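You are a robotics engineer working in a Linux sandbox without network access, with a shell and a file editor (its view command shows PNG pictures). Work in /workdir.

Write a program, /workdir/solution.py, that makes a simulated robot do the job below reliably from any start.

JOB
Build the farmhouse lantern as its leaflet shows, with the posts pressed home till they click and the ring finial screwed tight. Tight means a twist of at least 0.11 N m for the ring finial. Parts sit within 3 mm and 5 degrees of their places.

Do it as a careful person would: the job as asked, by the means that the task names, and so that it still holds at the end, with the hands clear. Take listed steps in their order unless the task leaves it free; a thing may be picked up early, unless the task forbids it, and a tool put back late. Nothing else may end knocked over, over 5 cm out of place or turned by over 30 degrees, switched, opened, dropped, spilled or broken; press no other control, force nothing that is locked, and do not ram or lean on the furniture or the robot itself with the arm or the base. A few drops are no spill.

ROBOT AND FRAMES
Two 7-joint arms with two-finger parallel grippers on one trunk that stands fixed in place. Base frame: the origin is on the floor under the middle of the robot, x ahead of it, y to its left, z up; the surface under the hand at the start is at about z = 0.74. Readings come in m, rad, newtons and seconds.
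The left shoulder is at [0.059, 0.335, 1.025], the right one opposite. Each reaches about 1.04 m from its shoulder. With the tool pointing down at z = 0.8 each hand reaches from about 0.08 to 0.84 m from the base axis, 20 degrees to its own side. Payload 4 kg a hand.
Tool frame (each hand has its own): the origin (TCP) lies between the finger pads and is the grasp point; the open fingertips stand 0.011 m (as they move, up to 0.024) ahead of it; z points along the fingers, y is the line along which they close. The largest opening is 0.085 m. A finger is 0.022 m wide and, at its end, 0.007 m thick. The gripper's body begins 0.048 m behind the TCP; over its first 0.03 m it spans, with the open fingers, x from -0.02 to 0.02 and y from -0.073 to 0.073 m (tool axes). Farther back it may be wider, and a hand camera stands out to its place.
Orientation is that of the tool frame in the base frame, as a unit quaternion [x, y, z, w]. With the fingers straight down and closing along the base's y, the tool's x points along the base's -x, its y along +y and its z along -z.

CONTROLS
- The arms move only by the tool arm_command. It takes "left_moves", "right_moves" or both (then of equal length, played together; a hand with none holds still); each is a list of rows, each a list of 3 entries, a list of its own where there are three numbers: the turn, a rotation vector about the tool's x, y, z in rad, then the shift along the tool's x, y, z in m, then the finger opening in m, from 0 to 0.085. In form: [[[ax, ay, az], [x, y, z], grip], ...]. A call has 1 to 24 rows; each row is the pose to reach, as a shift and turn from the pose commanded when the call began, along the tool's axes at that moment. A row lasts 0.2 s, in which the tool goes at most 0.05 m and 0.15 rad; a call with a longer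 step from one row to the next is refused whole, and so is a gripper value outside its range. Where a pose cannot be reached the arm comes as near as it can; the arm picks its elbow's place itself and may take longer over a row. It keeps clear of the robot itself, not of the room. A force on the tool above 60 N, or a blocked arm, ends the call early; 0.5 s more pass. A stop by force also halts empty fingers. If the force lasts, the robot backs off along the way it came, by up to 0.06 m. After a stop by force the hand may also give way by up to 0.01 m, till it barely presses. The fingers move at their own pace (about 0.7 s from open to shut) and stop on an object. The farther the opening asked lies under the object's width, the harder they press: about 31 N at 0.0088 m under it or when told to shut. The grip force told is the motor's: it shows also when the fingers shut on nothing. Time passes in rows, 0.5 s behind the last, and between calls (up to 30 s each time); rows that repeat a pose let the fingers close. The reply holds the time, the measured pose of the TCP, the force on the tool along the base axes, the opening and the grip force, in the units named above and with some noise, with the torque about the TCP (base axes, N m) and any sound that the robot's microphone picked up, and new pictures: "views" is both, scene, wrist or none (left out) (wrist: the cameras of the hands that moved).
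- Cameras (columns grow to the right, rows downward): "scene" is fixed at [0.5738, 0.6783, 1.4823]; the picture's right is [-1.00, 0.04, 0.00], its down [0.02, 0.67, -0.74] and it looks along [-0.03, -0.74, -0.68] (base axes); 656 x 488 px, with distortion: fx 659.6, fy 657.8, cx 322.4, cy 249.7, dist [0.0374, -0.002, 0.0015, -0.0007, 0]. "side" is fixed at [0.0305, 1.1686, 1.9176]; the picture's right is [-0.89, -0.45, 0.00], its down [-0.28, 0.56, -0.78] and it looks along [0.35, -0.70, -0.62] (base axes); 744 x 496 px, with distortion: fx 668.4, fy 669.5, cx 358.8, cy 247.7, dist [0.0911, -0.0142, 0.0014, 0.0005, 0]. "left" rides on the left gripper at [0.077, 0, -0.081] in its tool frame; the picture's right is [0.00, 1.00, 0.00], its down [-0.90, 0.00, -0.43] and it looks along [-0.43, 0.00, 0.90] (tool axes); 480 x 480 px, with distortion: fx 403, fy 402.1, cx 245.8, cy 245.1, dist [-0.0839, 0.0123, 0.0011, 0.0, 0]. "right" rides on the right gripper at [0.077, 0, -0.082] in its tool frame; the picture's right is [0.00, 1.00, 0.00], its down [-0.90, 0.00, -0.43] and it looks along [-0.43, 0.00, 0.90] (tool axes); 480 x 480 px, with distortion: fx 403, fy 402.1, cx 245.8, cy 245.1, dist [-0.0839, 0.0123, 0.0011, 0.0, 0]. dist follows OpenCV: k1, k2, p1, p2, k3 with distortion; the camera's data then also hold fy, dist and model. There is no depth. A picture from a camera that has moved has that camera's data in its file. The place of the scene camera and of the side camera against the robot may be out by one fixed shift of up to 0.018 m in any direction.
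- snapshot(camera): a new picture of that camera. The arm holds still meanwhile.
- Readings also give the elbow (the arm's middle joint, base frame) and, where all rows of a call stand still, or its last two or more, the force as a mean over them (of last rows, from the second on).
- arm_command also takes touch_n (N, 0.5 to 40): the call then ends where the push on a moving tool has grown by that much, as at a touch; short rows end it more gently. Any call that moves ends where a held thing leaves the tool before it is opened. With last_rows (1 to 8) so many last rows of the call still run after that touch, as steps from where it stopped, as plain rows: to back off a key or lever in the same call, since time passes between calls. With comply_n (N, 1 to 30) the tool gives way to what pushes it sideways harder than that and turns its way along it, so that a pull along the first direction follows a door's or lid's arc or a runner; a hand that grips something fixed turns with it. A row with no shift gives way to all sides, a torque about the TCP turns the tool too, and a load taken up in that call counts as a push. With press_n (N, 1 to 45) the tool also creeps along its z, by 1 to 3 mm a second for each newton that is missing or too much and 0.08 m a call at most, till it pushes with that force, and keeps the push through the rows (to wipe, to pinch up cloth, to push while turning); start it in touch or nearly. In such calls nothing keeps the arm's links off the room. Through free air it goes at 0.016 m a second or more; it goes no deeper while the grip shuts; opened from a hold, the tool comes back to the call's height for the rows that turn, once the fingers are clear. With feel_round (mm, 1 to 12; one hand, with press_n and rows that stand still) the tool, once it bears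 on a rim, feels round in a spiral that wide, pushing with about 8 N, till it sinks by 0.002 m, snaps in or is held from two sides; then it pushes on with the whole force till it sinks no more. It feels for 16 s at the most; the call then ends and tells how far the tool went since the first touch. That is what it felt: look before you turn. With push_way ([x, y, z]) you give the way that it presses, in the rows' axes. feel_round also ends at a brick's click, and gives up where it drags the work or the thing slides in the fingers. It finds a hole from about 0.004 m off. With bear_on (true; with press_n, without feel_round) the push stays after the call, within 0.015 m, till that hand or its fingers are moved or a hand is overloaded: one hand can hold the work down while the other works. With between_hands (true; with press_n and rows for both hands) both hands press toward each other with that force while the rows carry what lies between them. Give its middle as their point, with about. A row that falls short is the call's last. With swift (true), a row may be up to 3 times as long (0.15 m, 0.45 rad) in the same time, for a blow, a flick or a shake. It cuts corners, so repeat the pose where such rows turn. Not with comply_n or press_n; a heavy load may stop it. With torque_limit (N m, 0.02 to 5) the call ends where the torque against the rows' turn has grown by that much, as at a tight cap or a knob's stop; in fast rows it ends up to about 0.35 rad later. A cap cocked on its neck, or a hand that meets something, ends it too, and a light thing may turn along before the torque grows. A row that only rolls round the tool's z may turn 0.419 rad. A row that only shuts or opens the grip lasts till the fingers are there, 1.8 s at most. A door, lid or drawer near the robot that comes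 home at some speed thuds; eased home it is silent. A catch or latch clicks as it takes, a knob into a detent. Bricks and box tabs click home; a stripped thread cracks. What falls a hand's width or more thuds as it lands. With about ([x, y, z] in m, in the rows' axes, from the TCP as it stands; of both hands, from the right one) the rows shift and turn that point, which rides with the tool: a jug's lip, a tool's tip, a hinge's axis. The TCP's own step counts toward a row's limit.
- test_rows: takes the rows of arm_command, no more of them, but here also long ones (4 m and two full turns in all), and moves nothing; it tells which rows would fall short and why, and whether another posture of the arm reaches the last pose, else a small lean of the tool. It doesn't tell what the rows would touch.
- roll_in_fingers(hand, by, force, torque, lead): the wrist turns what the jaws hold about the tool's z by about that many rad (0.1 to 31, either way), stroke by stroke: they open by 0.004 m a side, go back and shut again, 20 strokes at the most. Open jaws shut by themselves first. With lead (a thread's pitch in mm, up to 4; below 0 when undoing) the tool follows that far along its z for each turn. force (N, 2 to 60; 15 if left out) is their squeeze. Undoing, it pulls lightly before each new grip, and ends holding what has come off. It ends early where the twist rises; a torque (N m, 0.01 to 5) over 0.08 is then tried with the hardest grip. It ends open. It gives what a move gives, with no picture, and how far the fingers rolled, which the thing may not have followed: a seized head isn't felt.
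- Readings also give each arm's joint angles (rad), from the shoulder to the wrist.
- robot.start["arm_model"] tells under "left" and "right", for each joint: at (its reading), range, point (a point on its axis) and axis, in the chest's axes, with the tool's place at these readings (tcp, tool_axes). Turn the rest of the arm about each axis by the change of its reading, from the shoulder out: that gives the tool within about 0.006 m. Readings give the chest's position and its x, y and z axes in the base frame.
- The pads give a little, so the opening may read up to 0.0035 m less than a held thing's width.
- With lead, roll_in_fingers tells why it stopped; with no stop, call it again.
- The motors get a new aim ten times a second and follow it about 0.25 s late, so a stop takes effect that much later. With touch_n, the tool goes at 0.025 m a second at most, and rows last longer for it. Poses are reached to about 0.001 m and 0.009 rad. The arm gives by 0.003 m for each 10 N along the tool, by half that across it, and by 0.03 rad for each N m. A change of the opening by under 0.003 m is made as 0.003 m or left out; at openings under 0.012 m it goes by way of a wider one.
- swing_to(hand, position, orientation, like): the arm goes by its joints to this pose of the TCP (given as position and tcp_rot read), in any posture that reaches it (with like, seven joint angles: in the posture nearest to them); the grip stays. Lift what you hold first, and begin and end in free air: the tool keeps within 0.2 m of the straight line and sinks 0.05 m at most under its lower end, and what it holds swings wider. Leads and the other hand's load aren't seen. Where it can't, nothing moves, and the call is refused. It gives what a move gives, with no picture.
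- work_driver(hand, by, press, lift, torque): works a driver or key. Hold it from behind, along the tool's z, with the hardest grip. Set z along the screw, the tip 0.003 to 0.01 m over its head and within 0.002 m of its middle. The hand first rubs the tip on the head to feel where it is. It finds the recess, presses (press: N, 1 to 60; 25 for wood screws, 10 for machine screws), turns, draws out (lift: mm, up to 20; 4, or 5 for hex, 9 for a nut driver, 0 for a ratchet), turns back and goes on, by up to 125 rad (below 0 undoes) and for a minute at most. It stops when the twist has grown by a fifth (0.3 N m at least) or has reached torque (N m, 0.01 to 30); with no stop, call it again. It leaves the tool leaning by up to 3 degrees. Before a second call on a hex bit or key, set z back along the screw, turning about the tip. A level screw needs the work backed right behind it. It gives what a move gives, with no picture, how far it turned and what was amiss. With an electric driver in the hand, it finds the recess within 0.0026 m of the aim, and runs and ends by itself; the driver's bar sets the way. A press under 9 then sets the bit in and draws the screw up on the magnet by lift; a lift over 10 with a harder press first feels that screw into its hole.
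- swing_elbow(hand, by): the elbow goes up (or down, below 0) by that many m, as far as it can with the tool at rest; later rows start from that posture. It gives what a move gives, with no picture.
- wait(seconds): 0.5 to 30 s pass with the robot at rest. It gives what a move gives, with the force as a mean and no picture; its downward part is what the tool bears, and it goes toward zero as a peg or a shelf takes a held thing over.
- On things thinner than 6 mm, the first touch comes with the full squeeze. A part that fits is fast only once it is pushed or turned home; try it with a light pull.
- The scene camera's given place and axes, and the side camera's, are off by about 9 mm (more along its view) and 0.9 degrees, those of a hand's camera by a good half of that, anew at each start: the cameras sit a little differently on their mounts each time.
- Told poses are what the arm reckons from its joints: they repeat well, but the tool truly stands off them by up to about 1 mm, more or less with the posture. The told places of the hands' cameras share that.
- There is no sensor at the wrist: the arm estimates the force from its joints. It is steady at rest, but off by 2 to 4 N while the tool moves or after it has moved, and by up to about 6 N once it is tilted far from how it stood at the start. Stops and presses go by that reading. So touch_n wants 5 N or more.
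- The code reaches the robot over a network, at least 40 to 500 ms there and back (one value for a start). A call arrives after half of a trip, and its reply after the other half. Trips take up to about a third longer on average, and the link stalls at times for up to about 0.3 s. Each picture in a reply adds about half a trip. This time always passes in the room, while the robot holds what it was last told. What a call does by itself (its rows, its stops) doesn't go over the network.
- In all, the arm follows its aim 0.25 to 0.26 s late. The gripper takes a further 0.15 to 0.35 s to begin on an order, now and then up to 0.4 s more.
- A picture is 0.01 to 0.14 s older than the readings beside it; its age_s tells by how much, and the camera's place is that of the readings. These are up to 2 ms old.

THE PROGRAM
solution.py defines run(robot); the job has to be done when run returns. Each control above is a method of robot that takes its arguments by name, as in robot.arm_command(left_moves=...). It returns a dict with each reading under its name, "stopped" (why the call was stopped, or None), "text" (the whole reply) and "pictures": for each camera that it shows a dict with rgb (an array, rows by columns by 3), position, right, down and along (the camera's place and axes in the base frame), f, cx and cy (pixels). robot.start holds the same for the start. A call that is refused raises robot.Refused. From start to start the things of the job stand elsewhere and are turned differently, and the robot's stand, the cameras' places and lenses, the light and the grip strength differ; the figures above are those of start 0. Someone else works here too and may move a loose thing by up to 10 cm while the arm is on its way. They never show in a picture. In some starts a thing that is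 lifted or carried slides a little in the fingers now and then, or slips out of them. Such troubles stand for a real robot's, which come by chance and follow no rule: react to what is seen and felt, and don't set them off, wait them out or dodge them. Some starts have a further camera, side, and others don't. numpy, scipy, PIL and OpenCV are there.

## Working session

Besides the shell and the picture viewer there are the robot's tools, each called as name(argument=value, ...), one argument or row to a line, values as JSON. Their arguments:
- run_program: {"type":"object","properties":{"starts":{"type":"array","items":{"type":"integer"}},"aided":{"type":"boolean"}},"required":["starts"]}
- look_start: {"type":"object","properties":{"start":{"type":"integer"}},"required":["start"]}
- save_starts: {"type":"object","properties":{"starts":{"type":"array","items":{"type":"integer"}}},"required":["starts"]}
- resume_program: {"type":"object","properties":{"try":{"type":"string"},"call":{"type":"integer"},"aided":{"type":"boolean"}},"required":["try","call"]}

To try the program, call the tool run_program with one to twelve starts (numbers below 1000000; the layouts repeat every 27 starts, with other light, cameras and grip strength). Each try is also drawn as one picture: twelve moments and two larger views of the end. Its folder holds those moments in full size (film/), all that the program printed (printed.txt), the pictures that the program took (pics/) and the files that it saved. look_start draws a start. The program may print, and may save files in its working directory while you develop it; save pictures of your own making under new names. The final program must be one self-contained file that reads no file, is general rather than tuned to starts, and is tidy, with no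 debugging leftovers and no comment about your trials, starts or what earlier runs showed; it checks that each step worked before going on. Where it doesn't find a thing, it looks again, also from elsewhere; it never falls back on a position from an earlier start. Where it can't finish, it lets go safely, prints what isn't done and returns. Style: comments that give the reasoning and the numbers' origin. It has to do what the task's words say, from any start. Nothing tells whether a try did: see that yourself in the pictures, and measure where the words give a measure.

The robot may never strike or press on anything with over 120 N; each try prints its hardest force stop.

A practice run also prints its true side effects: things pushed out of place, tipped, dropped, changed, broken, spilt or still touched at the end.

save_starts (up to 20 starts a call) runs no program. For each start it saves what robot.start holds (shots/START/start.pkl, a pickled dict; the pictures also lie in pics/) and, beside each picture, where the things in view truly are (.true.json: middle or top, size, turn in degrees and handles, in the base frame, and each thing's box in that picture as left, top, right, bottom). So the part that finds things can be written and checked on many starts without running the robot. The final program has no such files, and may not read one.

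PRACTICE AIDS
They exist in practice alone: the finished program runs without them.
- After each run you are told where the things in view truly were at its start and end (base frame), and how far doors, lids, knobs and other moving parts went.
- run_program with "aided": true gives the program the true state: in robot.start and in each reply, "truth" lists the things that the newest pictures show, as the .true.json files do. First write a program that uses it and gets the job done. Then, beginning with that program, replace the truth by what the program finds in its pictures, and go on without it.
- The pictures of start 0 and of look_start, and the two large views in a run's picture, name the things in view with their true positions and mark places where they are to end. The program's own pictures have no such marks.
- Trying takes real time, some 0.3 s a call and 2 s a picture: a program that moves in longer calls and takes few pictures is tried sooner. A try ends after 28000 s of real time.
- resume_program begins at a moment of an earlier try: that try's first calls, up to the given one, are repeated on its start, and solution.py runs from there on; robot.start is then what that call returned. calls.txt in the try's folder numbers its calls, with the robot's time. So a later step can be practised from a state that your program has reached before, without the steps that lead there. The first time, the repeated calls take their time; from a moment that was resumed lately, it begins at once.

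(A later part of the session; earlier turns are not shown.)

```bash
cd /workdir && cat src/c_parts.py src/d_arm.py
```

```text
# ------------------------------------------------------------------------------------------
# The kit. All measures are in mm, taken from close pictures of the parts and from the jaws.
# ------------------------------------------------------------------------------------------

PITCH = 52.0          # sockets, dowels and panels lie this far from the lantern's axis
POST_LENGTH = 130.0   # from shoulder to top, without tenon and dowel
CHIMNEY_TOP = 65.3    # above the roof's lip
DISC_SEAT = 66.1      # the disc's underside is rounded off, and stands that much higher
STUD_TOP = 83.0
CORNERS = [(a * PITCH, b * PITCH) for a in (1, -1) for b in (1, -1)]


def base_shape():
    """Origin: the middle of the top face."""
    s = Shape()
    s.loft(rectangle(68, 68, -24), rectangle(68, 68, 0), "high")
    s.loft(circle(27.8, -12), circle(27.8, 0), "high", hole=True)
    for x, y in CORNERS:
        s.loft(rectangle(6.4, 6.4, -12, x, y), rectangle(6.4, 6.4, 0, x, y), "high", hole=True)
    return s


def holder_shape():
    s = Shape(dark=True)
    s.loft(circle(27, 0), circle(27, 26))
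    s.dark = False
    s.loft(circle(24, 4), circle(24, 26), "high", hole=True)
    return s


def wreath_shape():
    s = Shape(dark=True, leaves=4)
    s.torus(37, 8, shift(0, 0, 8), 96)
    return s


def candle_shape():
    s = Shape()
    s.loft(circle(23.4, 0), circle(23.4, 78))
    return s


def post_shape():
    """Origin: the shoulder over the tenon. Each side has a groove 7.2 wide and 4 deep."""
    s = Shape()
    side = np.array([[10, -10, 0], [10, -3.6, 0], [6, -3.6, 0], [6, 3.6, 0], [10, 3.6, 0]])
    loop = np.vstack([apply(turn(Z * k * np.pi / 2), side) for k in range(4)])
    s.loft(loop, loop + Z * POST_LENGTH, solid=False)
    for x, y, _ in rectangle(6.8, 6.8, 0):
        s.solid(box(3.2, 3.2, 0, POST_LENGTH, x, y))
    s.solid(box(6, 6, 0, POST_LENGTH))
    s.loft(rectangle(5.5, 5.5, -11), rectangle(6, 6, 0), "low sides")
    s.loft(circle(4, POST_LENGTH), circle(4, POST_LENGTH + 8), "sides")
    s.solid(circle(4, POST_LENGTH + 8, count=8), circle(2.5, POST_LENGTH + 11, count=8))
    return s


def panel_shape():
    """Origin: the middle of the lower edge; x is across. Bars 10.5 x 6, diagonals 7 x 4."""
    s = Shape(dark=True)
    outline = np.array([(0, -43.5, 0), (0, 43.5, 0), (0, 45.5, 2), (0, 45.5, 129), (0, -45.5, 129), (0, -45.5, 2)])
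    s.loft(outline - 3 * X, outline + 3 * X, solid=False)
    for sign in (1, -1):
        for window in ([(-31, -54), (31, -54), (0, -6.4)], [(35, -47.3), (35, 47.3), (4.2, 0)]):
            loop = np.array([(0, sign * y, 64.5 + sign * z) for y, z in window])
            for i, half in enumerate((3, 2, 2)):
                a, b = loop[i], loop[(i + 1) % 3]
                for face in (X, -X):
                    s.edge(a + half * face, b + half * face, np.cross(X, b - a), face)
        s.solid(box(3, 5, 2, 129, 0, sign * 40.5))
        s.solid(box(3, 43.5, 59.5 + sign * 59.5, 69.5 + sign * 59.5))
        s.solid([(x, sign * y, 64.5 + y * 54.5 / 35.5 + z) for x in (2, -2) for y in (35.5, -35.5) for z in (6.4, -6.4)])
    return s


def frame_shape():
    s = Shape()
    s.loft(rectangle(68, 68, 0), rectangle(68, 68, 12), solid=False)
    s.loft(rectangle(40, 40, 0), rectangle(40, 40, 12), "high", hole=True)
    for x, y in CORNERS:
        s.loft(circle(4.55, 0, x, y), circle(4.55, 12, x, y), "high", hole=True)
    for side in (54, -54):
        s.solid(box(68, 14, 0, 12, 0, side))
        s.solid(box(14, 68, 0, 12, side, 0))
    return s


def roof_shape():
    """Origin: the middle of the lip's underside."""
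    s = Shape(dark=True)
    eave, verge, neck = rectangle(56, 56, 8), rectangle(56, 56, 11.5), rectangle(16, 16, 42)
    s.loft(rectangle(38.7, 38.7, 0), rectangle(38.7, 38.7, 8), "low sides")
    s.loft(eave, verge, "low sides", above=neck)
    s.loft(verge, neck, "low sides", below=eave)
    s.loft(neck, rectangle(16, 16, CHIMNEY_TOP), "high sides")
    s.dark = False
    s.loft(circle(3, CHIMNEY_TOP), circle(3, STUD_TOP - 1), "sides")
    return s


def disc_shape():
    s = Shape()
    s.loft(circle(25, 1), circle(25, 8.5), above=circle(23.5, 10))
    s.loft(circle(25, 8.5), circle(23.5, 10), "high", below=circle(25, 1))
    s.loft(circle(3.5, 0), circle(3.5, 10), "high", hole=True)
    return s


def finial_shape():
    """Origin: the middle of the foot's underside; the ring lies in the x-z plane."""
    s = Shape(dark=True)
    s.torus(18, 3.3, shift(0, 0, 32.3) @ turn(X * np.pi / 2), 48)
    s.loft(circle(11, 0, count=24), circle(8, 13.5, count=24))
    return s


def fingertip(opening):
    """How far the fingertips stand ahead of the TCP: they swing on links 57 mm long."""
    return (24 - 57 + np.sqrt(57 ** 2 - (opening / MM / 2 - 6) ** 2)) * MM


class Grasp:
    """T is the tool's pose in the part's frame; cost is how much less sure it is than the best."""

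    def __init__(self, T, width, cost):
        self.T, self.width, self.cost = T, width, cost


def pinch(point, closing, width, bites, leans, approach=-Z, cost=0.0):
    """Grasps that shut along closing on a point, with the fingertips so far beyond it (the first
    of the bites is best), and the hand leaning about that line by these degrees, either way."""
    grasps = []
    for way in (closing, -closing):
        square = pose(np.c_[np.cross(way, approach), way, approach], np.array(point) * MM)
        for lean in sorted({sign * lean for lean in leans for sign in (1, -1)}):
            for rank, bite in enumerate(bites):
                T = square @ turn(Y * lean * DEG) @ shift(0, 0, bite * MM - fingertip(width * MM))
                grasps.append(Grasp(T, width * MM, cost + 0.5 * rank + (lean / 25) ** 2))
    return grasps


class Kind:
    """What is known of one sort of part beforehand.
    turns:   how many turns about its z leave it the same (0: it is round)
    rests:   the directions in it that can point down when it lies still, the proper one first
    grasps:  those in which it can be set into the lantern
    lifts:   further grasps, for when it has fallen over
    entry:   how far above its seat it first meets the lantern
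    feet:    the points that meet the lantern first
    early:   how far above its seat the way straight down ends
    play:    how far it can sit off the middle of its seat
    cant:    by how many degrees it can lean there, which helps an arm at full stretch"""

    def __init__(self, name, shape, colour, turns, rests, grasps=(), lifts=(), entry=0.0, feet=((0, 0, 0),), early=0.0,
                 play=0.5, cant=3.0):
        self.name, self.shape, self.colour, self.turns = name, shape, colour, turns
        self.grasps, self.lifts = list(grasps), list(lifts) + list(grasps)
        self.rests = [swing(unit(down), -Z) for down in rests]
        self.entry, self.feet, self.early, self.play = entry * MM, np.array(feet) * MM, early * MM, play * MM
        self.cant = cant * DEG
        self.spins = np.array([turn(Z * 2 * np.pi * k / (turns or 24)) for k in range(turns or 24)])

    @property
    def on_board(self):
        """Lots of ways to leave it on the bare board, the best lot first. What is tall and thin
        stands only in a rack. What lies is easiest to take again if its top points away from the robot."""
        size = np.ptp(self.shape.corners, axis=0)
        standing = [turn(Z * yaw * DEG) for yaw in range(0, 360 // (self.turns or 360), 30)] * int(size[2] < 4 * size.min())
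        lying = [turn(Z * yaw * DEG) @ rest for yaw in range(0, 360, 30) for rest in self.rests[1:]]
        return [lot for lot in (standing, [T for T in lying if unit(T[:2, 2])[0] > 0.4], lying) if lot]

    def nearest(self, T, like):
        """The pose that puts the part where T does, turned about its axis to be most like another."""
        yaw = yaw_of(inv(T) @ like)
        return T @ turn(Z * (yaw - wrap(yaw, 2 * np.pi / self.turns) if self.turns else yaw))


SLIGHT, STEEP = (0, 7, 14, 22), (0, 7, 14, 22, 30, 40, 50)

BASE = Kind("base", base_shape(), "white", 4, [-Z])
HOLDER = Kind("candle holder", holder_shape(), "black", 0, [-Z, X],
              pinch((0, 0, 21), Y, 54, (5, 3), SLIGHT),
              pinch((0, 0, 13), Y, 54, (8,), STEEP, X) + pinch((0, 0, 5), Y, 54, (4,), STEEP, Z),
              entry=12, play=0.8)
# The finger inside the wreath meets the holder's rim, so the wreath drops the last 12.5 mm.
WREATH = Kind("wreath", wreath_shape(), "green", 0, [-Z],
              pinch((0, 37, 8), Y, 18, (4, 2.5), SLIGHT), entry=16, early=12.5, play=3)
CANDLE = Kind("candle", candle_shape(), "white", 0, [-Z, X],
              pinch((0, 0, 58), Y, 46.7, (16, 10), STEEP),
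              pinch((0, 0, 14), Y, 46.7, (10,), SLIGHT, X) + pinch((0, 0, 45), Y, 46.7, (10,), STEEP, X),
              entry=22.5)
POST = Kind("post", post_shape(), "white", 4, [-Z, X],
            pinch((0, 0, 110), Y, 20, (18,), STEEP),
            pinch((0, 0, 45), Y, 20, (7, 4), SLIGHT, X) + pinch((0, 0, 20), Y, 20, (6, 3), SLIGHT, X, cost=1),
            entry=11, feet=[(0, 0, -11)], play=0.3)
PANEL = Kind("panel", panel_shape(), "black", 2, [-Z, X],
             pinch((0, 0, 122), X, 6, (14,), STEEP),
             pinch((0, 0, 5), Z, 10, (2,), (0,), X, cost=1) + pinch((0, 40.5, 55), Y, 10, (2,), (0,), X)
             + pinch((0, -40.5, 55), Y, 10, (2,), (0,), X),
             entry=POST_LENGTH, feet=[(0, 43, 0), (0, -43, 0)])
FRAME = Kind("top frame", frame_shape(), "white", 4, [-Z],
             pinch((0, 54, 7), Y, 28, (3.5, 1.5, 0), SLIGHT + (30,)),
             entry=11, feet=[(x, y, 0) for x, y in CORNERS])
ROOF = Kind("roof", roof_shape(), "black", 4, [-Z, (0.8, 0, 0.6)],
            pinch((0, 0, 56), Y, 32, (8, 5), STEEP + (65, 80, 95)),
            entry=8, feet=rectangle(38, 38, 0), play=1.2)
DISC = Kind("disc", disc_shape(), "white", 0, [-Z],
            pinch((0, 0, 5), Y, 50, (5, 3, 1.5), SLIGHT), entry=STUD_TOP - DISC_SEAT)
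# The finial is taken from above by the faces of its ring; where it lies, across the ring, to be
# set on from the side. Lying, it tips by 9 degrees. Its thread begins 1.6 mm inside its foot.
RING = 32.3 * Z
ASTRIDE = pinch(RING, Y, 6.6, (17,), (0,))
ACROSS = [grasp for skew in (0, 15, -15, 30, -30, 40, -40)
          for grasp in pinch(RING, apply(turn(Y * skew * DEG), X), 42.6, (4, 3, 2), (0, 9, 18), Y, cost=1 + abs(skew) / 30)]
# In a tight corner it is lifted by the wire, with one finger in the ring, whose pad bears on its edges.
BY_WIRE = [grasp for way in (apply(turn(Y * skew * DEG), Z) for skew in range(-120, 121, 30))
           for grasp in pinch(RING + 15.5 * way, way, 11.5, (3, 2), (0, 9, 18), Y, cost=3)]
# With the camera on the side of its foot, the hand would meet the roof.
FINIAL = Kind("ring finial", finial_shape(), "black", 2, [-Z, (0, 1, 0.155)],
              ASTRIDE + [grasp for grasp in ACROSS if grasp.T[2, 0] > 0],
              BY_WIRE + [grasp for grasp in ACROSS if grasp.T[2, 0] < 0],
              entry=1.6, play=0.3, cant=4.5)


# ------------------------------------------------------------------------------------------
# The arms
# ------------------------------------------------------------------------------------------

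WIDE_OPEN = 0.085


@lru_cache(maxsize=None)
def finger_solids(opening_mm):
    """Both fingers with their links, pads first, in the tool's frame (from side views of a hand)."""
    half, tip = opening_mm / 2, fingertip(opening_mm * MM) / MM
    knuckle, heel = (half + 7.5, tip - 44.5), (half + 25.5, tip - 51)
    crank = np.array([56.9, -65.2]) + np.array([5.2, -24.4]) * opening_mm / 85

    def link(half_x, side, *joints):
        return Solid([(x, side * (y + dy), z + dz) for x in (half_x, -half_x) for y, z in joints
                      for dy, dz, _ in circle(6, 0, count=6)])

    solids = [Solid(box(11, 3.5, tip - 37.5, tip, 0, side * (half + 3.5))) for side in (1, -1)]
    for side in (1, -1):
        solids += [Solid(box(10.5, 3, tip - 40, tip - 6, 0, side * (half + 10))), link(14, side, knuckle, heel),
                   link(19.5, side, knuckle, (13.2, -77.5)), link(14, side, heel, crank), link(19.5, side, crank, (30, -84))]
    return solids


PALM = [Solid(box(20, 22, -60, -48), box(20, 42, -96, -75)),
        Solid(circle(39, -250, count=12), circle(39, -95, count=12)),
        Solid(box(15, 23, -117, -78, -40)),
        Solid([(x, y, z) for y in (15, -15) for x, z in ((37, -125), (37, -112), (64, -90), (89, -79), (100, -101), (75, -115))]),
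        Solid(box(26, 47, -163, -134, 56))]


ROLLING_HAND = [Solid(circle(108, -170, count=16), circle(108, -75, count=16), circle(50, 25, count=16))]


def hand_solids(opening):
    return finger_solids(int(round(opening / MM))) + PALM


def tool_pose(place, yaw, lean):
    """Fingers down, the camera on the side that yaw points to, the fingers tipped that way by lean."""
    return upright(place, yaw) @ turn(X * np.pi) @ turn(Y * lean)


class Arm:
    """The geometry of one arm: a ball joint at the shoulder, an elbow and a ball joint at the
    wrist. The real one has offsets of some mm, which is near enough to choose postures by."""

    GIRTH = 0.05
    SWIVELS = np.array([0, 25, -20]) * DEG   # the elbow, outward from straight above

    def __init__(self, start, name):
        model = start["arm_model"][name]
        joints = np.array(model["point"] + [model["tcp"]])
        self.side = 1 if name == "left" else -1
        self.shoulder = np.array(start["chest position"]) + [joints[0, 0], joints[0, 1], joints[1, 2]]
        self.upper, self.fore, self.wrist = norm(np.diff(joints[1::2], axis=0))
        # The last 6 mm of the full stretch take the elbow through 15 degrees; it lags there.
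        self.reach = self.upper + self.fore - 0.007
        self.limits = np.array(model["range"])[:, 1]
        self.signs = np.array([-1, 1, 1, 1, 1, 1, 1] if name == "left" else [1, 1, -1, 1, -1, 1, -1])
        self.links = [[Solid(circle(self.GIRTH / MM, -40, count=8), circle(self.GIRTH / MM, length / MM + 40, count=8))]
                      for length in (self.upper, self.fore, 0.03)]
        self.shunned = []   # postures that the robot wouldn't swing to, or in which a grasp has failed
        # Out of the other hand's way, and above all that can stand on the table.
        self.parked = self.postures(tool_pose((0.36, self.side * 0.41, 1.1), self.side * 15 * DEG, 10 * DEG)[None, None])[0][0, 0]

    def forward(self, joints):
        """For rows of joint angles: the places of shoulder, elbow and wrist, and the tool's pose."""
        t = np.atleast_2d(joints) * self.signs
        upper = Rotation.from_euler("ZY", t[:, :2])
        fore = upper * Rotation.from_euler("ZY", t[:, 2:4])
        hand = fore * Rotation.from_euler("ZYZ", t[:, 4:] + [0, 0, np.pi])
        elbow = self.shoulder + upper.apply(Z) * self.upper
        wrist = elbow + fore.apply(Z) * self.fore
        tools = np.tile(np.eye(4), (len(t), 1, 1))
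        tools[:, :3, :3], tools[:, :3, 3] = hand.as_matrix(), wrist + hand.apply(Z) * self.wrist
        return np.stack([np.broadcast_to(self.shoulder, elbow.shape), elbow, wrist], 1), tools

    def elbow(self, span, swivel):
        """The elbow's place for a place of the wrist, both counted from the shoulder."""
        stretch, along = np.minimum(norm(span), self.reach)[..., None], unit(span)
        ahead = np.minimum((self.upper ** 2 - self.fore ** 2 + stretch ** 2) / (2 * stretch), self.upper)
        above = unit(Z - along * along[..., 2:])
        outward = np.cross(above, along) * self.side
        return ahead * along + np.sqrt(self.upper ** 2 - ahead ** 2) * (np.cos(swivel) * above + np.sin(swivel) * outward)

    def backward(self, tools, swivel, flip):
        """Joint angles for tool poses, and how far the wrist is from the shoulder."""
        span = tools[:, :3, 3] - tools[:, :3, 2] * self.wrist - self.shoulder
        elbow = self.elbow(span, swivel)
        back = np.where((elbow[:, :2] * span[:, :2]).sum(1) < 0, -1, 1)
        first = np.c_[heading(elbow * back[:, None]), back * np.arccos(unit(elbow)[:, 2])]
        upper = Rotation.from_euler("ZY", first)
        f = upper.inv().apply(unit(span - elbow))
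        second = np.c_[heading(f), np.arccos(np.clip(f[:, 2], -1, 1))]
        M = (upper * Rotation.from_euler("ZY", second)).inv().as_matrix() @ tools[:, :3, :3]
        third = np.c_[heading(M[:, :, 2] * flip), flip * np.arccos(np.clip(M[:, 2, 2], -1, 1)),
                      np.arctan2(-flip * M[:, 2, 1], flip * M[:, 2, 0])]
        return np.c_[first, second, third] * self.signs, norm(span)

    def strain(self, joints, stretch):
        """How awkward postures are. Near a joint's end, at full stretch and where two axes line
        up, straight moves make the elbow wander off or fall short."""
        q = np.abs(joints)
        cost = ((q[:, 2] / 1.2) ** 2 + (q[:, 4] / 1.8) ** 2 + (q[:, 6] / 2.1) ** 4 + (q[:, 5] / 1.9) ** 8
                + 3 * np.exp(-(q[:, 5] / 0.3) ** 2) + 0.7 * np.exp(-(q[:, 1] / 0.15) ** 2)
                + (np.maximum(stretch - self.reach + 0.04, 0) / 0.028) ** 2
                + sum(1.5 * (np.abs(joints - shunned).max(1) < 0.3) for shunned in self.shunned))
        return np.where((q > self.limits - 0.12).any(1) | (stretch > self.reach + 1e-4), np.inf, cost)

    def postures(self, tools):
        """For rows of tool poses that lie on a short way each: the least awkward joint angles that
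        follow the way, and their strain (inf: out of reach)."""
        count, stops = tools.shape[:2]
        ways = [self.backward(tools.reshape(-1, 4, 4), swivel, flip) for swivel in self.SWIVELS for flip in (1, -1)]
        joints = np.array([way[0] for way in ways]).reshape(-1, count, stops, 7)
        costs = np.array([self.strain(*way) for way in ways]).reshape(-1, count, stops).max(2)
        costs = np.where(np.ptp(joints, axis=2).max(2) < 1, costs, np.inf) + np.repeat(np.abs(self.SWIVELS), 2)[:, None]
        best = costs.argmin(0), np.arange(count)
        return joints[best], costs[best]

    def following(self, tool, joints):
        """The joint angles that a straight move from this posture to a pose nearby ends in, or None."""
        (shoulder, elbow, wrist), = self.forward(joints)[0]
        along = unit(wrist - shoulder)
        above = unit(Z - along * along[2])
        swivel = np.arctan2((elbow - shoulder) @ np.cross(above, along) * self.side, (elbow - shoulder) @ above)
        ways = [self.backward(tool[None], swivel, flip) for flip in (1, -1)]
        q, stretch = min(ways, key=lambda way: norm(way[0][0] - joints))
        return q[0] if np.isfinite(self.strain(q, stretch)[0]) and np.abs(q[0] - joints).max() < 1.2 else None

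    def eased(self, tools, pivots, most):
        """Tool poses, leant about points toward the shoulder as far as the arm's reach and the
        wrist's bend ask for."""
        wrists = tools[..., :3, 3] - tools[..., :3, 2] * self.wrist
        span = wrists - self.shoulder
        axis = np.cross(span, wrists - pivots)
        too_far = 1.08 * (norm(span) - self.reach + 0.5 * MM) * norm(span) / np.maximum(norm(axis), 1e-6)
        too_bent = np.arccos((unit(span - self.elbow(span, 0.0)) * tools[..., :3, 2]).sum(-1).clip(-1, 1)) - self.limits[5] + 0.14
        lean = np.clip(np.maximum(too_far, too_bent), 0, most)
        R = Rotation.from_rotvec((unit(axis) * lean[..., None]).reshape(-1, 3)).as_matrix().reshape(tools.shape[:-2] + (3, 3))
        leant = tools.copy()
        leant[..., :3, 3] -= pivots
        leant[..., :3, :] = R @ leant[..., :3, :]
        leant[..., :3, 3] += pivots
        return leant

    def balls(self, places, tool):
        """Centres of balls that fill the arm from above the shoulder to the hand."""
        stops = np.vstack([places, backed(tool, self.wrist - 0.06)[:3, 3]])
        return np.vstack([np.linspace(a, b, n) for a, b, n in zip(stops, stops[1:], (9, 7, 2))])[2:]

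    def limbs(self, joints, tool, opening, padding=0.0):
        """The bodies of the arm and the hand in a posture."""
        stops = np.vstack([self.forward(joints)[0][0], tool[:3, 3]])
        return [Body(hand_solids(opening), tool, padding)] + [
            Body(link, shift(a) @ swing(Z, b - a), padding) for link, a, b in zip(self.links, stops, stops[1:])]


class Robot:
    """The line to the robot: the newest readings, and what the microphone has picked up."""

    def __init__(self, robot):
        self.robot, self.readings, self.clicks = robot, robot.start, 0
        self.hands = Hand(self, "left"), Hand(self, "right")

    def call(self, control, **arguments):
        try:
            reply = getattr(self.robot, control)(**arguments)
        except self.robot.Refused as refusal:
            raise NoWay(f"{control} was refused: {refusal}") from refusal
        if "left_position" in reply:
            self.readings = reply
        heard = [line for line in reply["text"].splitlines() if line.startswith("heard")]
        self.clicks += any("snap" in line or "click" in line for line in heard)
        return reply


class Hand(Arm):
    """One arm as it stands, with its camera, and the ways to move it."""

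    def __init__(self, line, name):
        start = line.readings
        super().__init__(start, name)
        self.line, self.name = line, name
        self.order = WIDE_OPEN
        self.load = None
        self.lens = start["pictures"][name]
        self.told_mount = inv(self.T) @ camera_pose(self.lens)
        self.mount = self.told_mount
        self.note_aim(None)

    def reading(self, what):
        return np.array(self.line.readings[f"{self.name}_{what}"])

    @property
    def T(self):
        return pose(Rotation.from_quat(self.reading("tcp_rot")).as_matrix(), self.reading("position"))

    @property
    def joints(self):
        return self.reading("joint angles")

    @property
    def opening(self):
        return float(self.reading("opening"))

    @property
    def is_parked(self):
        return apart(self.T, self.forward(self.parked)[1][0])[0] < 20 * MM

    @property
    def other(self):
        return next(hand for hand in self.line.hands if hand is not self)

    def bodies(self, padding=0.0):
        return self.limbs(self.joints, self.T, self.opening, padding)

    def view(self, picture):
        """The camera's axes are told to one more decimal than the tool's, so they give the turn."""
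        tool = pose(camera_pose(picture)[:3, :3] @ self.told_mount[:3, :3].T, self.T[:3, 3])
        view = View(picture, [tool, self.mount], [Body(finger_solids(int(round(self.opening / MM))), tool)] + self.other.bodies())
        view.hand = self
        return view

    def aimed(self, target, distance, yaw, lean):
        """The tool pose from which the camera looks straight at a point."""
        T = tool_pose((0, 0, 0), yaw, lean)
        return shift(target - apply(T @ self.mount, distance * Z)) @ T

    def look(self):
        return self.view(self.line.call("snapshot", camera=self.name)["pictures"][self.name])

    def outcome(self, reply):
        """True if the move ended at the touch or the twist that was asked for; other stops raise."""
        stopped = reply["stopped"] or ""
        if stopped and "asked" not in stopped:
            raise Mishap(stopped)
        if self.load and self.opening < self.load.width - 4.5 * MM:
            raise Mishap(f"the {self.load.kind.name} has slipped out")
        return bool(stopped)

    def play(self, poses, **options):
        """Go through these poses, one a row. True if that ended at a touch or a twist asked for."""
        for first in range(0, len(poses), 24):
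            these = poses[first:first + 24]
            steps = [to_six(inv(self.aim) @ T) for T in these]
            rows = [[step[:3].tolist(), step[3:].tolist(), self.order] for step in steps]
            reply = self.line.call("arm_command", **{f"{self.name}_moves": rows}, **options)
            self.note_aim(None if reply["stopped"] or "press_n" in options else these[-1], norm(steps[-1][3:]) > 1 * MM)
            if self.outcome(reply):
                return True
        return False

    def note_aim(self, asked, moved=True):
        """Rows count from the commanded pose, which isn't told. The joints move in steps of 0.1
        degrees, so each move lands about 0.4 mm off it by chance. Undoing the last such error
        would only add it to the next; the mean over several moves tells the commanded pose."""
        distance, angle = (np.inf, np.inf) if asked is None else apart(asked, self.T)
        if distance > 2 * MM or angle > 0.6 * DEG:
            self.aim, self.landings = self.T, 1
        else:
            self.landings = min(self.landings + moved, 6)
            self.aim = between(asked, self.T, moved / self.landings)

    def glide(self, *stops, step=0.02, turn_step=0.08, **options):
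        """Straight lines through these poses, so far and so much round in each row."""
        poses = [self.aim]
        for stop in stops:
            start = poses[-1]
            distance, angle = apart(start, stop)
            count = max(1, int(np.ceil(max(distance / step, angle / turn_step))))
            poses += [between(start, stop, (k + 1) / count) for k in range(count)]
        return self.play(poses[1:], **options)

    @property
    def rolled(self):
        """How far the wrist stands from its middle, turning about the fingers."""
        return self.joints[6] * self.signs[6]

    @property
    def twist(self):
        """The torque against a clockwise roll."""
        return -self.reading("moment") @ self.T[:3, 2]

    def roll(self, angle, step, **options):
        count = int(np.ceil(abs(angle) / step - 1e-6))
        return self.play([self.aim @ turn(Z * angle * (k + 1) / count) for k in range(count)], **options)

    def press(self, force, rows=6):
        """Push straight down. The push stays until the hand is moved."""
        self.play([self.aim] * rows, press_n=force, push_way=(-self.T[2, :3]).tolist())

    def grip(self, opening):
        if abs(opening - self.order) > 1e-4:
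            self.order = float(np.clip(opening, 0.0, WIDE_OPEN))
            self.play([self.aim])

    def swing_to(self, T, joints):
        """The robot refuses a swing that comes near itself. Rows along the same path are never
        refused, but may fall short or end in another posture. True if the swing was made."""
        quaternion = Rotation.from_matrix(T[:3, :3]).as_quat()
        try:
            reply = self.line.call("swing_to", hand=self.name, position=T[:3, 3].tolist(), orientation=quaternion.tolist(), like=joints.tolist())
        except NoWay:
            self.shunned.append(joints)
            for stop in [*self.forward(np.linspace(self.joints, joints, 13)[1:-1])[1], T]:
                self.glide(stop)
                if apart(self.T, stop)[0] > 10 * MM:
                    break
            return False
        self.note_aim(None)
        self.outcome(reply)
        return True


def camera_pose(picture):
    u, _, v = np.linalg.svd(np.c_[picture["right"], picture["down"], picture["along"]])
    return pose(u @ v, picture["position"])
```

```bash
cd /workdir && cat src/g_plan.py; cat dev/wrap.py; cat dev/snap.py; cat dev/res.py
```

```text
# ------------------------------------------------------------------------------------------
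# Choosing ways and grasps
# ------------------------------------------------------------------------------------------

CLEAR = 25 * MM   # swings begin and end this far from everything: the arm's model is good to 6 mm


class Way:
    """A straight way from a tight place into the clear, and the least gap of the hand along it."""

    def __init__(self, tools, joints, gap):
        self.tools, self.joints, self.gap = tools, joints, gap


class Space:
    """The room as one hand finds it, with a given opening and perhaps a load (solids, and their
    pose in the tool's frame)."""

    LEVERS = np.array([1.0, 1.0, 0.75, 0.75, 0.45, 0.45, 0.15])   # how far a joint's radian moves things

    def __init__(self, hand, room, opening, load=None):
        self.hand, self.room, self.solids, self.load = hand, room, hand_solids(opening), load

    def gaps(self, tool, places, enough=CLEAR):
        """The gap of the robot's own parts, and that of the load too. The arm keeps 15 mm more."""
        arm = self.room.distances(self.hand.balls(places, tool)).min() - self.hand.GIRTH - 15 * MM
        own = self.room.gap(self.solids, tool, min(arm, enough))
        return own, self.room.gap(self.load.solids, tool @ self.load.T, own) if self.load else own

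    def gap(self, tool, joints):
        return self.gaps(tool, self.hand.forward(joints)[0][0])[1]

    def way_out(self, tool, joints, direction, pivot=None, least=0.0, worst=0.0):
        """The way along a direction till all is clear, at least so far. None if the arm can't
        follow it or the hand's gap falls under worst."""
        steps = np.arange(0, 0.3, 8 * MM)[:, None] * direction
        tools = np.array([shift(step) @ tool for step in steps])
        tools = self.hand.eased(tools, steps + (tool[:3, 3] if pivot is None else pivot), 25 * DEG)
        tightest = CLEAR
        for k, T in enumerate(tools):
            joints = self.hand.following(T, joints)
            if joints is None:
                return None
            own, both = self.gaps(T, self.hand.forward(joints)[0][0])
            tightest = min(tightest, own)
            if tightest < worst:
                return None
            if both >= CLEAR and norm(steps[k]) >= least:
                return Way(list(tools[:k + 1]), joints, tightest)
        return None

    def free(self, start, goal, margin):
        """Whether a swing is clear, and direct enough for swing_to to make it as one."""
        places, tools = self.hand.forward(np.linspace(start, goal, int(np.abs(goal - start) @ self.LEVERS / 0.01) + 2))
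        path = tools[:, :3, 3]
        chord = path[-1] - path[0]
        nearest = path[0] + np.clip((path - path[0]) @ chord / (chord @ chord + 1e-9), 0, 1)[:, None] * chord
        if norm(path - nearest).max() > 0.16 or path[:, 2].min() < min(path[0, 2], path[-1, 2]) - 0.035:
            return False
        # Nothing on the hand moves faster than the corners of a box round it and its load.
        corners = np.einsum("nij,kj->nki", tools[:, :3, :3], box(0.1, 0.1, -0.3, 0.15)) + path[:, None]
        gone = np.r_[0, np.cumsum(norm(np.diff(corners, axis=0)).max(1))]
        k = 0
        while k < len(tools):
            gap = self.gaps(tools[k], places[k], 0.07)[1]
            if gap < margin:
                return False
            k = max(k + 1, np.searchsorted(gone, gone[k] + gap - margin + 6 * MM) - 1)
        return True

    def route(self, start, goal):
        """The postures to swing through, by way of raised and drawn-in ones where need be, or None."""
        first, last = (self.gap(self.hand.forward(q)[1][0], q) for q in (start, goal))
        if last < 14 * MM:
            return None
        margin = min(15 * MM, first - 5 * MM, last - 5 * MM)
        if self.free(start, goal, margin):
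            return [goal]
        ends = np.array([start, (start + goal) / 2, goal])
        lifts = [(0, -up, 0, bend, 0, 0, 0) for up, bend in ((0, 0), (0.15, 0.08), (0.35, 0.1), (0.6, 0.2), (0.5, 0.5))]
        chance = np.random.default_rng(0).normal((0, -0.3, 0, 0.2, 0, 0, 0), (0.2, 0.15, 0.1, 0.2, 0.2, 0.3, 0.2), (8, 7))
        vias = [self.hand.parked, *(ends[:, None] + np.vstack([lifts, chance])).reshape(-1, 7)]
        for q, tool in zip(ends, self.hand.forward(ends)[1]):
            vias += [self.hand.following(self.hand.eased(raised(tool, up), tool[:3, 3] + up * Z, 30 * DEG), q) for up in (0.06, 0.12, 0.2)]
        vias = np.array([q for q in vias if q is not None])
        # swing_to finds no way to a straight wrist, nor to an arm that is folded up against the trunk.
        vias[:, 5], vias[:, 3] = np.copysign(np.maximum(np.abs(vias[:, 5]), 0.5), vias[:, 5]), vias[:, 3].clip(0.3, 2.1)
        stops = [start, goal] + [q for q, tool in zip(vias, self.hand.forward(vias)[1])
                                 if (np.abs(q) < self.hand.limits - 0.05).all() and self.gap(tool, q) >= CLEAR
                                 and all(np.abs(q - shunned).max() > 0.2 for shunned in self.hand.shunned)]

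        def effort(i, j):
            return (i != j) * (1 + np.abs(stops[i] - stops[j]).max())

        queue, reached = [(0.0, 0.0, [0])], set()
        while queue:
            _, spent, path = heapq.heappop(queue)
            here = path[-1]
            if here in reached or (here and not self.free(stops[path[-2]], stops[here], margin)):
                continue
            if here == 1:
                return [stops[k] for k in path[1:]]
            reached.add(here)
            for k in set(range(len(stops))) - reached:
                heapq.heappush(queue, (spent + effort(here, k) + effort(k, 1), spent + effort(here, k), path + [k]))
        return None


class Stance:
    """A hand at a part: the part's pose T (turned to suit the grasp), the opening of the empty
    fingers, the way back along them, and the way up with the part."""

    def __init__(self, T, opening, back, up, cost):
        self.T, self.opening, self.back, self.up, self.cost = T, opening, back, up, cost


class Site:
    """A place where a hand is to take or leave a part, which is to go straight up or down for so far."""

    SLACKS = ((10 * MM, 0.0), (6 * MM, 0.3), (3.5 * MM, 1.0))   # between pad and part, and the cost of so little

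    def __init__(self, hand, kind, grasps, T, straight, bodies, cant=1):
        self.hand, self.kind, self.grasps, self.poses = hand, kind, grasps, T @ kind.spins
        self.without, self.within = Room(bodies), Room(bodies + [Body(kind.shape.solids, T)])
        self.pivot = apply(T, kind.feet.mean(0))
        self.tools = self.poses[None] @ np.array([grasp.T for grasp in grasps])[:, None]
        ways = np.stack([self.tools, raised(self.tools, straight)], 2)
        leant = hand.eased(ways, self.pivot + np.outer([0, straight], Z), cant * kind.cant)
        joints, strains = hand.postures(leant.reshape(-1, 2, 4, 4))
        self.joints = joints[:, 0].reshape(len(grasps), -1, 7)
        self.strains = strains.reshape(len(grasps), -1) + 2 * np.abs(leant - ways).max((2, 3, 4)) / DEG
        self.chosen = {}

    def appraise(self, g, s):
        grasp, tool, joints = self.grasps[g], self.tools[g, s], self.joints[g, s]
        load = Body(self.kind.shape.solids, inv(grasp.T))
        if Space(self.hand, self.without, grasp.width).gap(tool, joints) < 0.8 * MM:
            return None
        options = []
        for slack, cost in self.SLACKS:
            opening = min(grasp.width + 2 * slack, WIDE_OPEN)
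            gap = Space(self.hand, self.within, opening).gap(tool, joints)
            options += [(cost + tightness(gap), opening)] * bool(gap > 0.8 * MM)
        for cost, opening in sorted(options):
            back = Space(self.hand, self.within, opening).way_out(tool, joints, -tool[:3, 2], least=70 * MM, worst=0.8 * MM)
            if back:
                up = Space(self.hand, self.without, grasp.width, load).way_out(tool, joints, Z, self.pivot, worst=0.8 * MM)
                return up and Stance(self.poses[s], opening, back, up, self.strains[g, s] + cost + tightness(up.gap))
        return None

    def best(self, g):
        """A good stance for a grasp. None costs less than its strain, which ends the search."""
        if g not in self.chosen:
            best = None
            for tried, s in enumerate(np.argsort(self.strains[g])):
                if self.strains[g, s] >= (best.cost - 0.1 * tried if best else np.inf):
                    break
                stance = self.appraise(g, s)
                if stance and (best is None or stance.cost < best.cost):
                    best = stance
            self.chosen[g] = best
        return self.chosen[g]


def tightness(gap):
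    """Poses of parts are good to about 1 mm, so gaps begin to matter at 4 mm."""
    return (max(4 * MM - gap, 0) / (2 * MM)) ** 2


class Plan:
    """Which hand takes which part how, and how it leaves it."""

    def __init__(self, hand, part, grasp, take, leave):
        self.hand, self.part, self.grasp, self.take, self.leave = hand, part, grasp, take, leave


def crossing(scene, hand, part):
    """A hand that reaches across the lantern is in the other's way."""
    return 2.0 * ((part.T[1, 3] - scene.base.T[1, 3]) * hand.side < -0.08)


def best_plan(scene, hands, parts, grasps, goals, straight):
    """The cheapest plan to bring one of these parts to one of these poses, or None."""
    kind, choices = parts[0].kind, []
    for hand in hands:
        ends = [Site(hand, kind, grasps, goal, straight, scene.obstacles(*parts[:len(parts) == 1])) for goal in goals]
        for part in parts:
            origin = Site(hand, kind, grasps, part.T, 20 * MM, scene.obstacles(part))
            choices += [(crossing(scene, hand, part) + grasp.cost, origin.strains[g].min() + end.strains[g].min(), g, part, origin, end)
                        for end in ends for g, grasp in enumerate(grasps)]
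    best, least = None, np.inf
    for cost, strain, g, part, origin, end in sorted(choices, key=lambda choice: choice[0] + choice[1]):
        if cost + strain >= least - 0.2:
            break
        take = origin.best(g)
        leave = take and end.best(g)
        if leave and cost + take.cost + leave.cost < least:
            best, least = Plan(origin.hand, part, grasps[g], take, leave), cost + take.cost + leave.cost
    return best


def held_plan(scene, hand, goals, straight):
    """The cheapest plan to leave what a hand holds, as it holds it, at one of these poses, or None.
    With no other grip to choose, the part may lean twice as far as usual."""
    part = hand.load
    grasp = Grasp(inv(part.local), part.width, 0.0)
    stances = [Site(hand, part.kind, [grasp], goal, straight, scene.obstacles(part), cant=2).best(0) for goal in goals]
    leave = min(filter(None, stances), key=lambda stance: stance.cost, default=None)
    return leave and Plan(hand, part, grasp, None, leave)


def meetings(hands, grips, middle):
    """Poses of a part at which both hands, in these grips, reach it at ease from their own sides,
    with the joint angles of both. Low ones come first, since a fall from there does less harm."""
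    left, right = grips if hands[0].side > 0 else grips[::-1]
    facing = swing(left[:3, 2] - right[:3, 2], -Y) @ shift(-middle)
    places = [(x, y, z) for x in (0.42, 0.52) for y in (-0.2, 0, 0.2) for z in (0.92, 1.02, 1.12)]
    poses = np.array([shift(place) @ turn(Y * roll * DEG) @ facing for place in places for roll in range(0, 360, 30)])
    (one, strain), (two, other_strain) = (hand.postures((poses @ grip)[:, None]) for hand, grip in zip(hands, grips))
    costs = strain + other_strain + 8 * poses[:, 2, 3]
    return [(poses[k], one[k, 0], two[k, 0]) for k in np.argsort(costs)[:40] if np.isfinite(costs[k])]


def handover_plans(scene, hands, part, goal, straight):
    """Two plans, in which one hand lifts a fallen part and the other takes it over; or None."""
    kind, bodies, pairs = part.kind, scene.obstacles(part), []

    def stances(hand, grasps, T, height):
        site = Site(hand, kind, grasps, T, height, bodies)
        found = [(grasp, site.best(g)) for g, grasp in enumerate(grasps) if grasp.cost < 4.1]
        return sorted(((grasp.cost + stance.cost, grasp, stance) for grasp, stance in found if stance), key=lambda f: f[0])

    for both in (hands, hands[::-1]):
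        firsts = stances(both[0], kind.lifts, part.T, 20 * MM)[:12]
        seconds = stances(both[1], kind.grasps, goal, straight)[:8] if firsts else []
        pairs += [(a[0] + b[0], both, a, b, spin) for a in firsts for b in seconds for spin in kind.spins[::1 if kind.turns else 3]]
    for _, (giver, taker), (_, first, take), (_, second, leave), spin in sorted(pairs, key=lambda pair: pair[0]):
        grips = first.T, spin @ second.T
        shut = first.width, second.width
        open_ = [min(width + 14 * MM, WIDE_OPEN) for width in shut]
        if any(Room([Body(hand_solids(a), grips[0])]).gap(hand_solids(b), grips[1], CLEAR) < 4 * MM
               for a, b in (shut, (shut[0], open_[1]), (open_[0], shut[1]))):
            continue
        for T, *joints in meetings((giver, taker), grips, kind.shape.middle):
            tools, held = [T @ grip for grip in grips], Body(kind.shape.solids, T)
            if Space(giver, Room(bodies), shut[0], Body(held.solids, inv(grips[0]))).gap(tools[0], joints[0]) < CLEAR:
                continue

            def way(k, hand, other, padding, worst):
                room = Room(bodies + [held] + other.limbs(joints[1 - k], tools[1 - k], shut[1 - k], padding))
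                return Space(hand, room, open_[k]).way_out(tools[k], joints[k], -tools[k][:3, 2], least=70 * MM, worst=worst)

            back = way(0, giver, taker, 0.0, 2 * MM) and way(1, taker, giver, 0.0, 2 * MM) and way(1, taker, giver, 20 * MM, -np.inf)
            if back:
                return (Plan(giver, part, first, take, Stance(T, open_[0], None, Way(tools[:1], joints[0], CLEAR), 0.0)),
                        Plan(taker, part, second, Stance(T @ spin, open_[1], back, None, 0.0), leave))
    return None


# ---- development wrapper: records replies, logs inner results ----
import pickle as _pk, time as _tm, traceback as _tb, builtins as _bi
np.set_printoptions(precision=2, suppress=True, linewidth=200)
_LOG = []; _STATE = {'t': 0, 'n': 0, 'truth': {}, 'pic': 0}
def _six(T): s = to_six(T); return np.r_[s[:3] / DEG, s[3:] / MM]
_LINES = []
def print(*a):
    line = ' '.join([f"[{_STATE['n']} {_STATE['t']:.0f}s]"] + [str(x) for x in a]); _LINES.append(line)
    if _STATE.get('echo'): _bi.print(line)
_TRUE = {'base':'lantern base','candle holder':'candle holder','wreath':'boxwood candle ring','candle':'pillar candle','post':'corner post','panel':'cross panel','top frame':'top frame','roof':'lantern roof','disc':'roof disc','ring finial':'ring finial'}
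def _vs(kind, T):
    L = _STATE['truth'].get(_TRUE[kind.name])
    if not L: return ''
    c = apply(T, kind.shape.middle); t = min(L, key=lambda t: norm(np.array(t['centre']) - c))
    return f"vs truth {np.round((c - t['centre']) * 1000, 1)} tilt {tilt_of(T) / DEG:.1f}/{t['tilt']}"
class _Rec:
    def __init__(s, robot):
        s._r = robot; s.start = robot.start; s.Refused = robot.Refused; s._keep('start', {}, robot.start)
    def _keep(s, name, kw, r):
        _STATE['t'] = r.get('t', _STATE['t'])
        if 'truth' in r:
            t = r['truth']; t = t['things'] if isinstance(t, dict) else t; seen = {}
            for k in t: seen.setdefault(k['name'], []).append(k)
            _STATE['truth'] = seen
        c = dict(r)
        c['pictures'] = {n: {**p, 'rgb': None} for n, p in (r.get('pictures') or {}).items()}
        _LOG.append((name, kw, c))
    def __getattr__(s, name):
        def f(**kw):
            _STATE['n'] += 1
            try: r = getattr(s._r, name)(**kw)
            except s.Refused as e:
                _LOG.append((name, kw, str(e))); raise
            s._keep(name, kw, r)
            odd = [l for l in r['text'].split('\n') if l.startswith('heard') or 'reach' in l]
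            if r.get('stopped') or odd:
                h = kw.get('hand') or ('left' if 'left_moves' in kw else 'right')
                print('    ', name, h, (r.get('stopped') or '')[:50], odd or '', 'F', r.get(h + '_force'))
            return r
        return f
def _after(cls, name, say):
    old = getattr(cls, name)
    def new(self, *a, **k):
        t = _tm.process_time(); r = old(self, *a, **k); m = say(self, r, _tm.process_time() - t, *a, **k)
        if m: print('    ', name, m)
        return r
    setattr(cls, name, new)
def _desc(T): return f"lean {angle_between(T[:3,2],-Z)/DEG:.0f} cam {heading(T[:3,0])/DEG:.0f} at {T[:3,3]}"
_after(Scene, 'calibrate', lambda s, r, t, v: f"{r:.2f} {_vs(BASE, s.base.T)} yaw {yaw_of(s.base.T)/DEG:.2f}")
_after(Scene, 'seek', lambda s, r, t, kind, *a, **k: f"{kind.name} {len(r)} {t:.1f}s " + '; '.join(_vs(kind, T) for T in r))
_after(Scene, 'refine', lambda s, r, t, kind, T, v, but=(), spread=None: spread and f"{kind.name} edges {r[1]:.2f} colour {np.round(verdict(s.scans(v, kind, *but), kind.shape, r[0]), 2)} moved {_six(inv(T) @ r[0])} {_vs(kind, r[0])}")
_after(Worker, 'gauge_held', lambda s, r, t, p, *a: f"{p.kind.name} agree {r.agreement:.2f} lantern {r.lantern:.2f} slid {_six(r.grip @ inv(p.local))} base {_six(inv(s.scene.base.T) @ r.base.T)[2:]} {t:.1f}s")
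_after(Gauge, 'measure', lambda s, r, t, v, re: _STATE.update(last=f"agree {s.agreement:.2f} lantern {s.lantern:.2f} base {_six(inv(s.scene.base.T) @ s.base.T)[2:]}"))
def _feet(p, seat):
    G = seat.home(p.T); d = (apply(p.T, p.kind.feet) - apply(G, p.kind.feet)) * 1000
    return f"feet {d[np.argmax(norm(d[:, :2]))]} turn {rotvec(inv(G) @ p.T) / DEG}"
_after(Worker, 'align', lambda s, r, t, p, seat, **k: _feet(p, seat) + ' ' + _vs(p.kind, p.T))
_after(Worker, 'sink', lambda s, r, t, p, seat, a: _feet(p, seat))
_after(Worker, 'viewpoint', lambda s, r, t, plan, *a: f"{plan.hand.other.name} {_desc(r[0]) if r else None} {t:.1f}s")
_after(Worker, 'approach', lambda s, r, t, plan: f"{plan.hand.name} take {_desc(plan.take.back.tools[0])} | leave {_desc(plan.leave.T @ plan.grasp.T)}")
_after(Worker, 'take', lambda s, r, t, plan: f"width {plan.part.width * 1000:.1f} in hand {_six(plan.part.local @ plan.grasp.T)}")
_after(Hand, 'swing_to', lambda s, r, t, T, q: (not r or np.abs(s.joints - q).max() > 0.25 or apart(s.T, T)[0] > 0.003) and f"{s.name} {r} posture off {s.joints - q} pose {_six(inv(T) @ s.T)}")
_after(Worker, 'gauge_free', lambda s, r, t, p, seat, *v: f"{p.kind.name} {r} {_STATE['last']} error {_six(seat.error(p.T))} " + (f"to go {seat.to_go(p.T) * 1000:.2f} yaw {yaw_of(p.T) / DEG:.0f} " if p.kind is FINIAL else '') + _vs(p.kind, p.T))
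_after(Worker, 'reach_in', lambda s, r, t, *a: f"{r.name} {_desc(r.T)}")
_after(Worker, 'move_aside', lambda s, r, t, p: f"{p.kind.name} to {p.T[:3, 3]} {_vs(p.kind, p.T)}")
_after(Scene, 'follow_lantern', lambda s, r, t, v: f"{r} {_vs(BASE, s.base.T)} {t:.1f}s")
_after(Hand, 'roll', lambda s, r, t, a, step, **k: f"{a / DEG:.0f} {k or ''} -> {r} at {s.rolled / DEG:.0f} z {s.T[2, 3] * 1000:.1f} F {s.reading('force')} M {s.reading('moment')} open {s.opening * 1000:.1f}")
_after(Hand, 'press', lambda s, r, t, f, **k: f"{f} at {s.T[:3, 3] * 1000} F {s.reading('force')} M {s.reading('moment')}")
_SNAPS = []
def _snap(W, tag, part=None, seat=None, **more):
    sc = W.scene; P = sc.parts
    def ix(p): return P.index(p) if p in P else None
    seat = seat or getattr(W, 'seat', None)
    _SNAPS.append(dict(tag=tag, n=_STATE['n'], board=sc.board.copy(), wary=sc.wary, base=ix(sc.base), part=ix(part), more=more,
        parts=[(p.kind.name, p.host and (p.host.name if p.host in W.hands else 'base'), p.local.copy(), p.width) for p in P],
        stands=[(next(k.name for k, v in STANDS.items() if v is b.solids), b.T) for b in sc.stands],
        seat=seat and (seat.kind.name, ix(seat.anchor), seat.offset), mounts=[h.mount.copy() for h in W.hands], orders=[h.order for h in W.hands]))
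def _before(cls, name, do):
    old = getattr(cls, name)
    def new(self, *a, **k):
        do(self, *a, **k); return old(self, *a, **k)
    setattr(cls, name, new)
_before(Worker, 'gauge_held', lambda W, p, seat, *a, **k: _snap(W, 'held', p, seat))
_before(Worker, 'gauge_free', lambda W, p, seat, v, *a, **k: _snap(W, 'free', p, seat))
_before(Worker, 'check_on', lambda W, p, v: _snap(W, 'check', p))
_before(Worker, 'find_lantern', lambda W: _snap(W, 'lantern'))
_before(Worker, 'move_aside', lambda W, p, *a, **k: _snap(W, 'aside', p))
_before(Builder, 'fetch', lambda W, seat: _snap(W, 'fetch', None, seat))
_before(Builder, 'recover', lambda W, a: _snap(W, 'recover'))
_run = run
def run(robot):
    try: _run(_Rec(robot))
    except Exception: _LINES.append(_tb.format_exc()); _bi.print(_tb.format_exc()[-200:])
    finally:
        if not _STATE.get('offline'):
            _pk.dump(_LOG, open('log.pkl', 'wb')); _pk.dump(_SNAPS, open('snaps.pkl', 'wb')); open('log.txt', 'w').write('\n'.join(_LINES) + '\n')
            _bi.print('mishaps', sum('     ' not in l and 'done:' not in l for l in _LINES), '|', _LINES[-1][:100])
exec(open('/workdir/dev/h.py').read())
sys.path.insert(0,'/workdir/dev')
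import rl,functools
KINDS={k.name:k for k in (BASE,HOLDER,WREATH,CANDLE,POST,PANEL,FRAME,ROOF,DISC,FINIAL)}
class Done(BaseException): pass
@functools.lru_cache(1)
def tape(run): return rl.load(run)
def snaps(run,tag=None): return [s for s in pickle.load(open(f'/workdir/runs/{run}/snaps.pkl','rb')) if tag in(None,s['tag'])]
def restore(run,s):
    L=tape(run);W=Builder(Still(L[0][2]));sc=W.scene
    W.line.readings=next(r for _,_,r in L[s['n']::-1] if isinstance(r,dict) and 'left_position' in r)
    for h,m,o in zip(W.hands,s['mounts'],s['orders']): h.mount,h.order=m,o;h.note_aim(None)
    sc.board,sc.wary=s['board'],s['wary'];sc.parts=[Part(KINDS[k],T.copy()) for k,_,T,_ in s['parts']];sc.base=sc.parts[s['base']]
    for p,(_,host,_,w) in zip(sc.parts,s['parts']):
        p.width=w;p.host=host and {'base':sc.base,'left':W.left,'right':W.right}[host]
        if p.host in W.hands: p.host.load=p
    for p in sc.fitted():
        under={ROOF:FRAME,DISC:ROOF,FINIAL:ROOF,WREATH:HOLDER,CANDLE:HOLDER}.get(p.kind);p.anchor=sc.fitted(under)[0] if under else sc.base
    sc.stands=[Body(STANDS[KINDS[k]],T) for k,T in s['stands']]
    W.seat=s['seat'] and Seat(KINDS[s['seat'][0]],sc.parts[s['seat'][1]],s['seat'][2])
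    W.part=None if s['part'] is None else sc.parts[s['part']];W.L=L
    return W
def view_at(W,i):
    keep=W.line.readings;r=W.L[i][2];W.line.readings=next(r for _,_,r in W.L[i::-1] if isinstance(r,dict) and 'left_position' in r)
    (c,p),=r['pictures'].items();v=(W.left if c=='left' else W.right).view(p);W.line.readings=keep;return v
def truth_at(W,i):
    t=W.L[i][2].get('truth',[]);return t['things'] if isinstance(t,dict) else t
"""res.py RUN N [extra.py]: builds solution.py to go on from the last snapshot at or before call N. Prints the call to resume at."""
import sys,pickle,base64,subprocess,zlib
import numpy as np
run,n=sys.argv[1],int(sys.argv[2])
S=[s for s in pickle.load(open(f'/workdir/runs/{run}/snaps.pkl','rb')) if s['n']<=n][-1]
L=pickle.load(open(f'/workdir/runs/{run}/log.pkl','rb'))
start={k:v for k,v in L[0][2].items() if k!='truth'}
blob=base64.b64encode(zlib.compress(pickle.dumps((start,S)))).decode()
code=f'''
import base64 as _b64, zlib as _zl
def _restore(robot):
    start, s = _pk.loads(_zl.decompress(_b64.b64decode("{blob}")))
    for p in start['pictures'].values(): p['rgb'] = np.zeros((480, 480, 3), np.uint8)
    now = robot.start; robot.start = start
    W = Builder(robot); sc = W.scene
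    W.line.readings = now if 'left_position' in now else robot.wait(seconds=0.5)
    K = {{k.name: k for k in (BASE, HOLDER, WREATH, CANDLE, POST, PANEL, FRAME, ROOF, DISC, FINIAL)}}
    for h, m, o in zip(W.hands, s['mounts'], s['orders']): h.mount, h.order = m, o; h.note_aim(None)
    sc.board, sc.wary = s['board'], s['wary']; sc.parts = [Part(K[k], T.copy()) for k, _, T, _ in s['parts']]; sc.base = sc.parts[s['base']]
    for p, (_, host, _, w) in zip(sc.parts, s['parts']):
        p.width = w; p.host = host and {{'base': sc.base, 'left': W.left, 'right': W.right}}[host]
        if p.host in W.hands: p.host.load = p
    for p in sc.fitted():
        under = {{ROOF: FRAME, DISC: ROOF, FINIAL: ROOF, WREATH: HOLDER, CANDLE: HOLDER}}.get(p.kind); p.anchor = sc.fitted(under)[0] if under else sc.base
    sc.stands = [Body(STANDS[K[k]], T) for k, T in s['stands']]
    W.seat = s['seat'] and Seat(K[s['seat'][0]], sc.parts[s['seat'][1]], s['seat'][2])
    W.part = None if s['part'] is None else sc.parts[s['part']]
    done = sc.fitted(); old = W.persist
    def persist(what, step, *a, **k):
        name = getattr(step, '__name__', '')
        if what == 'finding the parts' or (what.startswith(('pressing', 'centring')) and a[0] in done and len(done) > 1 + done.index(a[0]) * 0 and _STATE['n'] < 2): return None
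        if what.startswith('making room') and sc.fitted(POST): return None
        if a and isinstance(a[0], Seat) and not isinstance(a[0], Thread):
            for p in done:
                if p.kind is a[0].kind and norm(a[0].error(p.T)[:3, 3]) < 6 * MM: return p
        return old(what, step, *a, **k)
    W.persist = persist
    return W
def _go(W):
    try:
        W.build(); print("The lantern is built.")
    except Unfinished as step: print(f"Not done: {{step}}")
    W.leave_off()
def _run(robot): _go(_restore(robot))
'''
open('/workdir/tmp/extra.py','w').write(code)
subprocess.run(['./build.sh','dev','tmp/extra.py']+sys.argv[3:],cwd='/workdir')
print('resume at',S['n'],S['tag'],S['seat'] and S['seat'][0])
```

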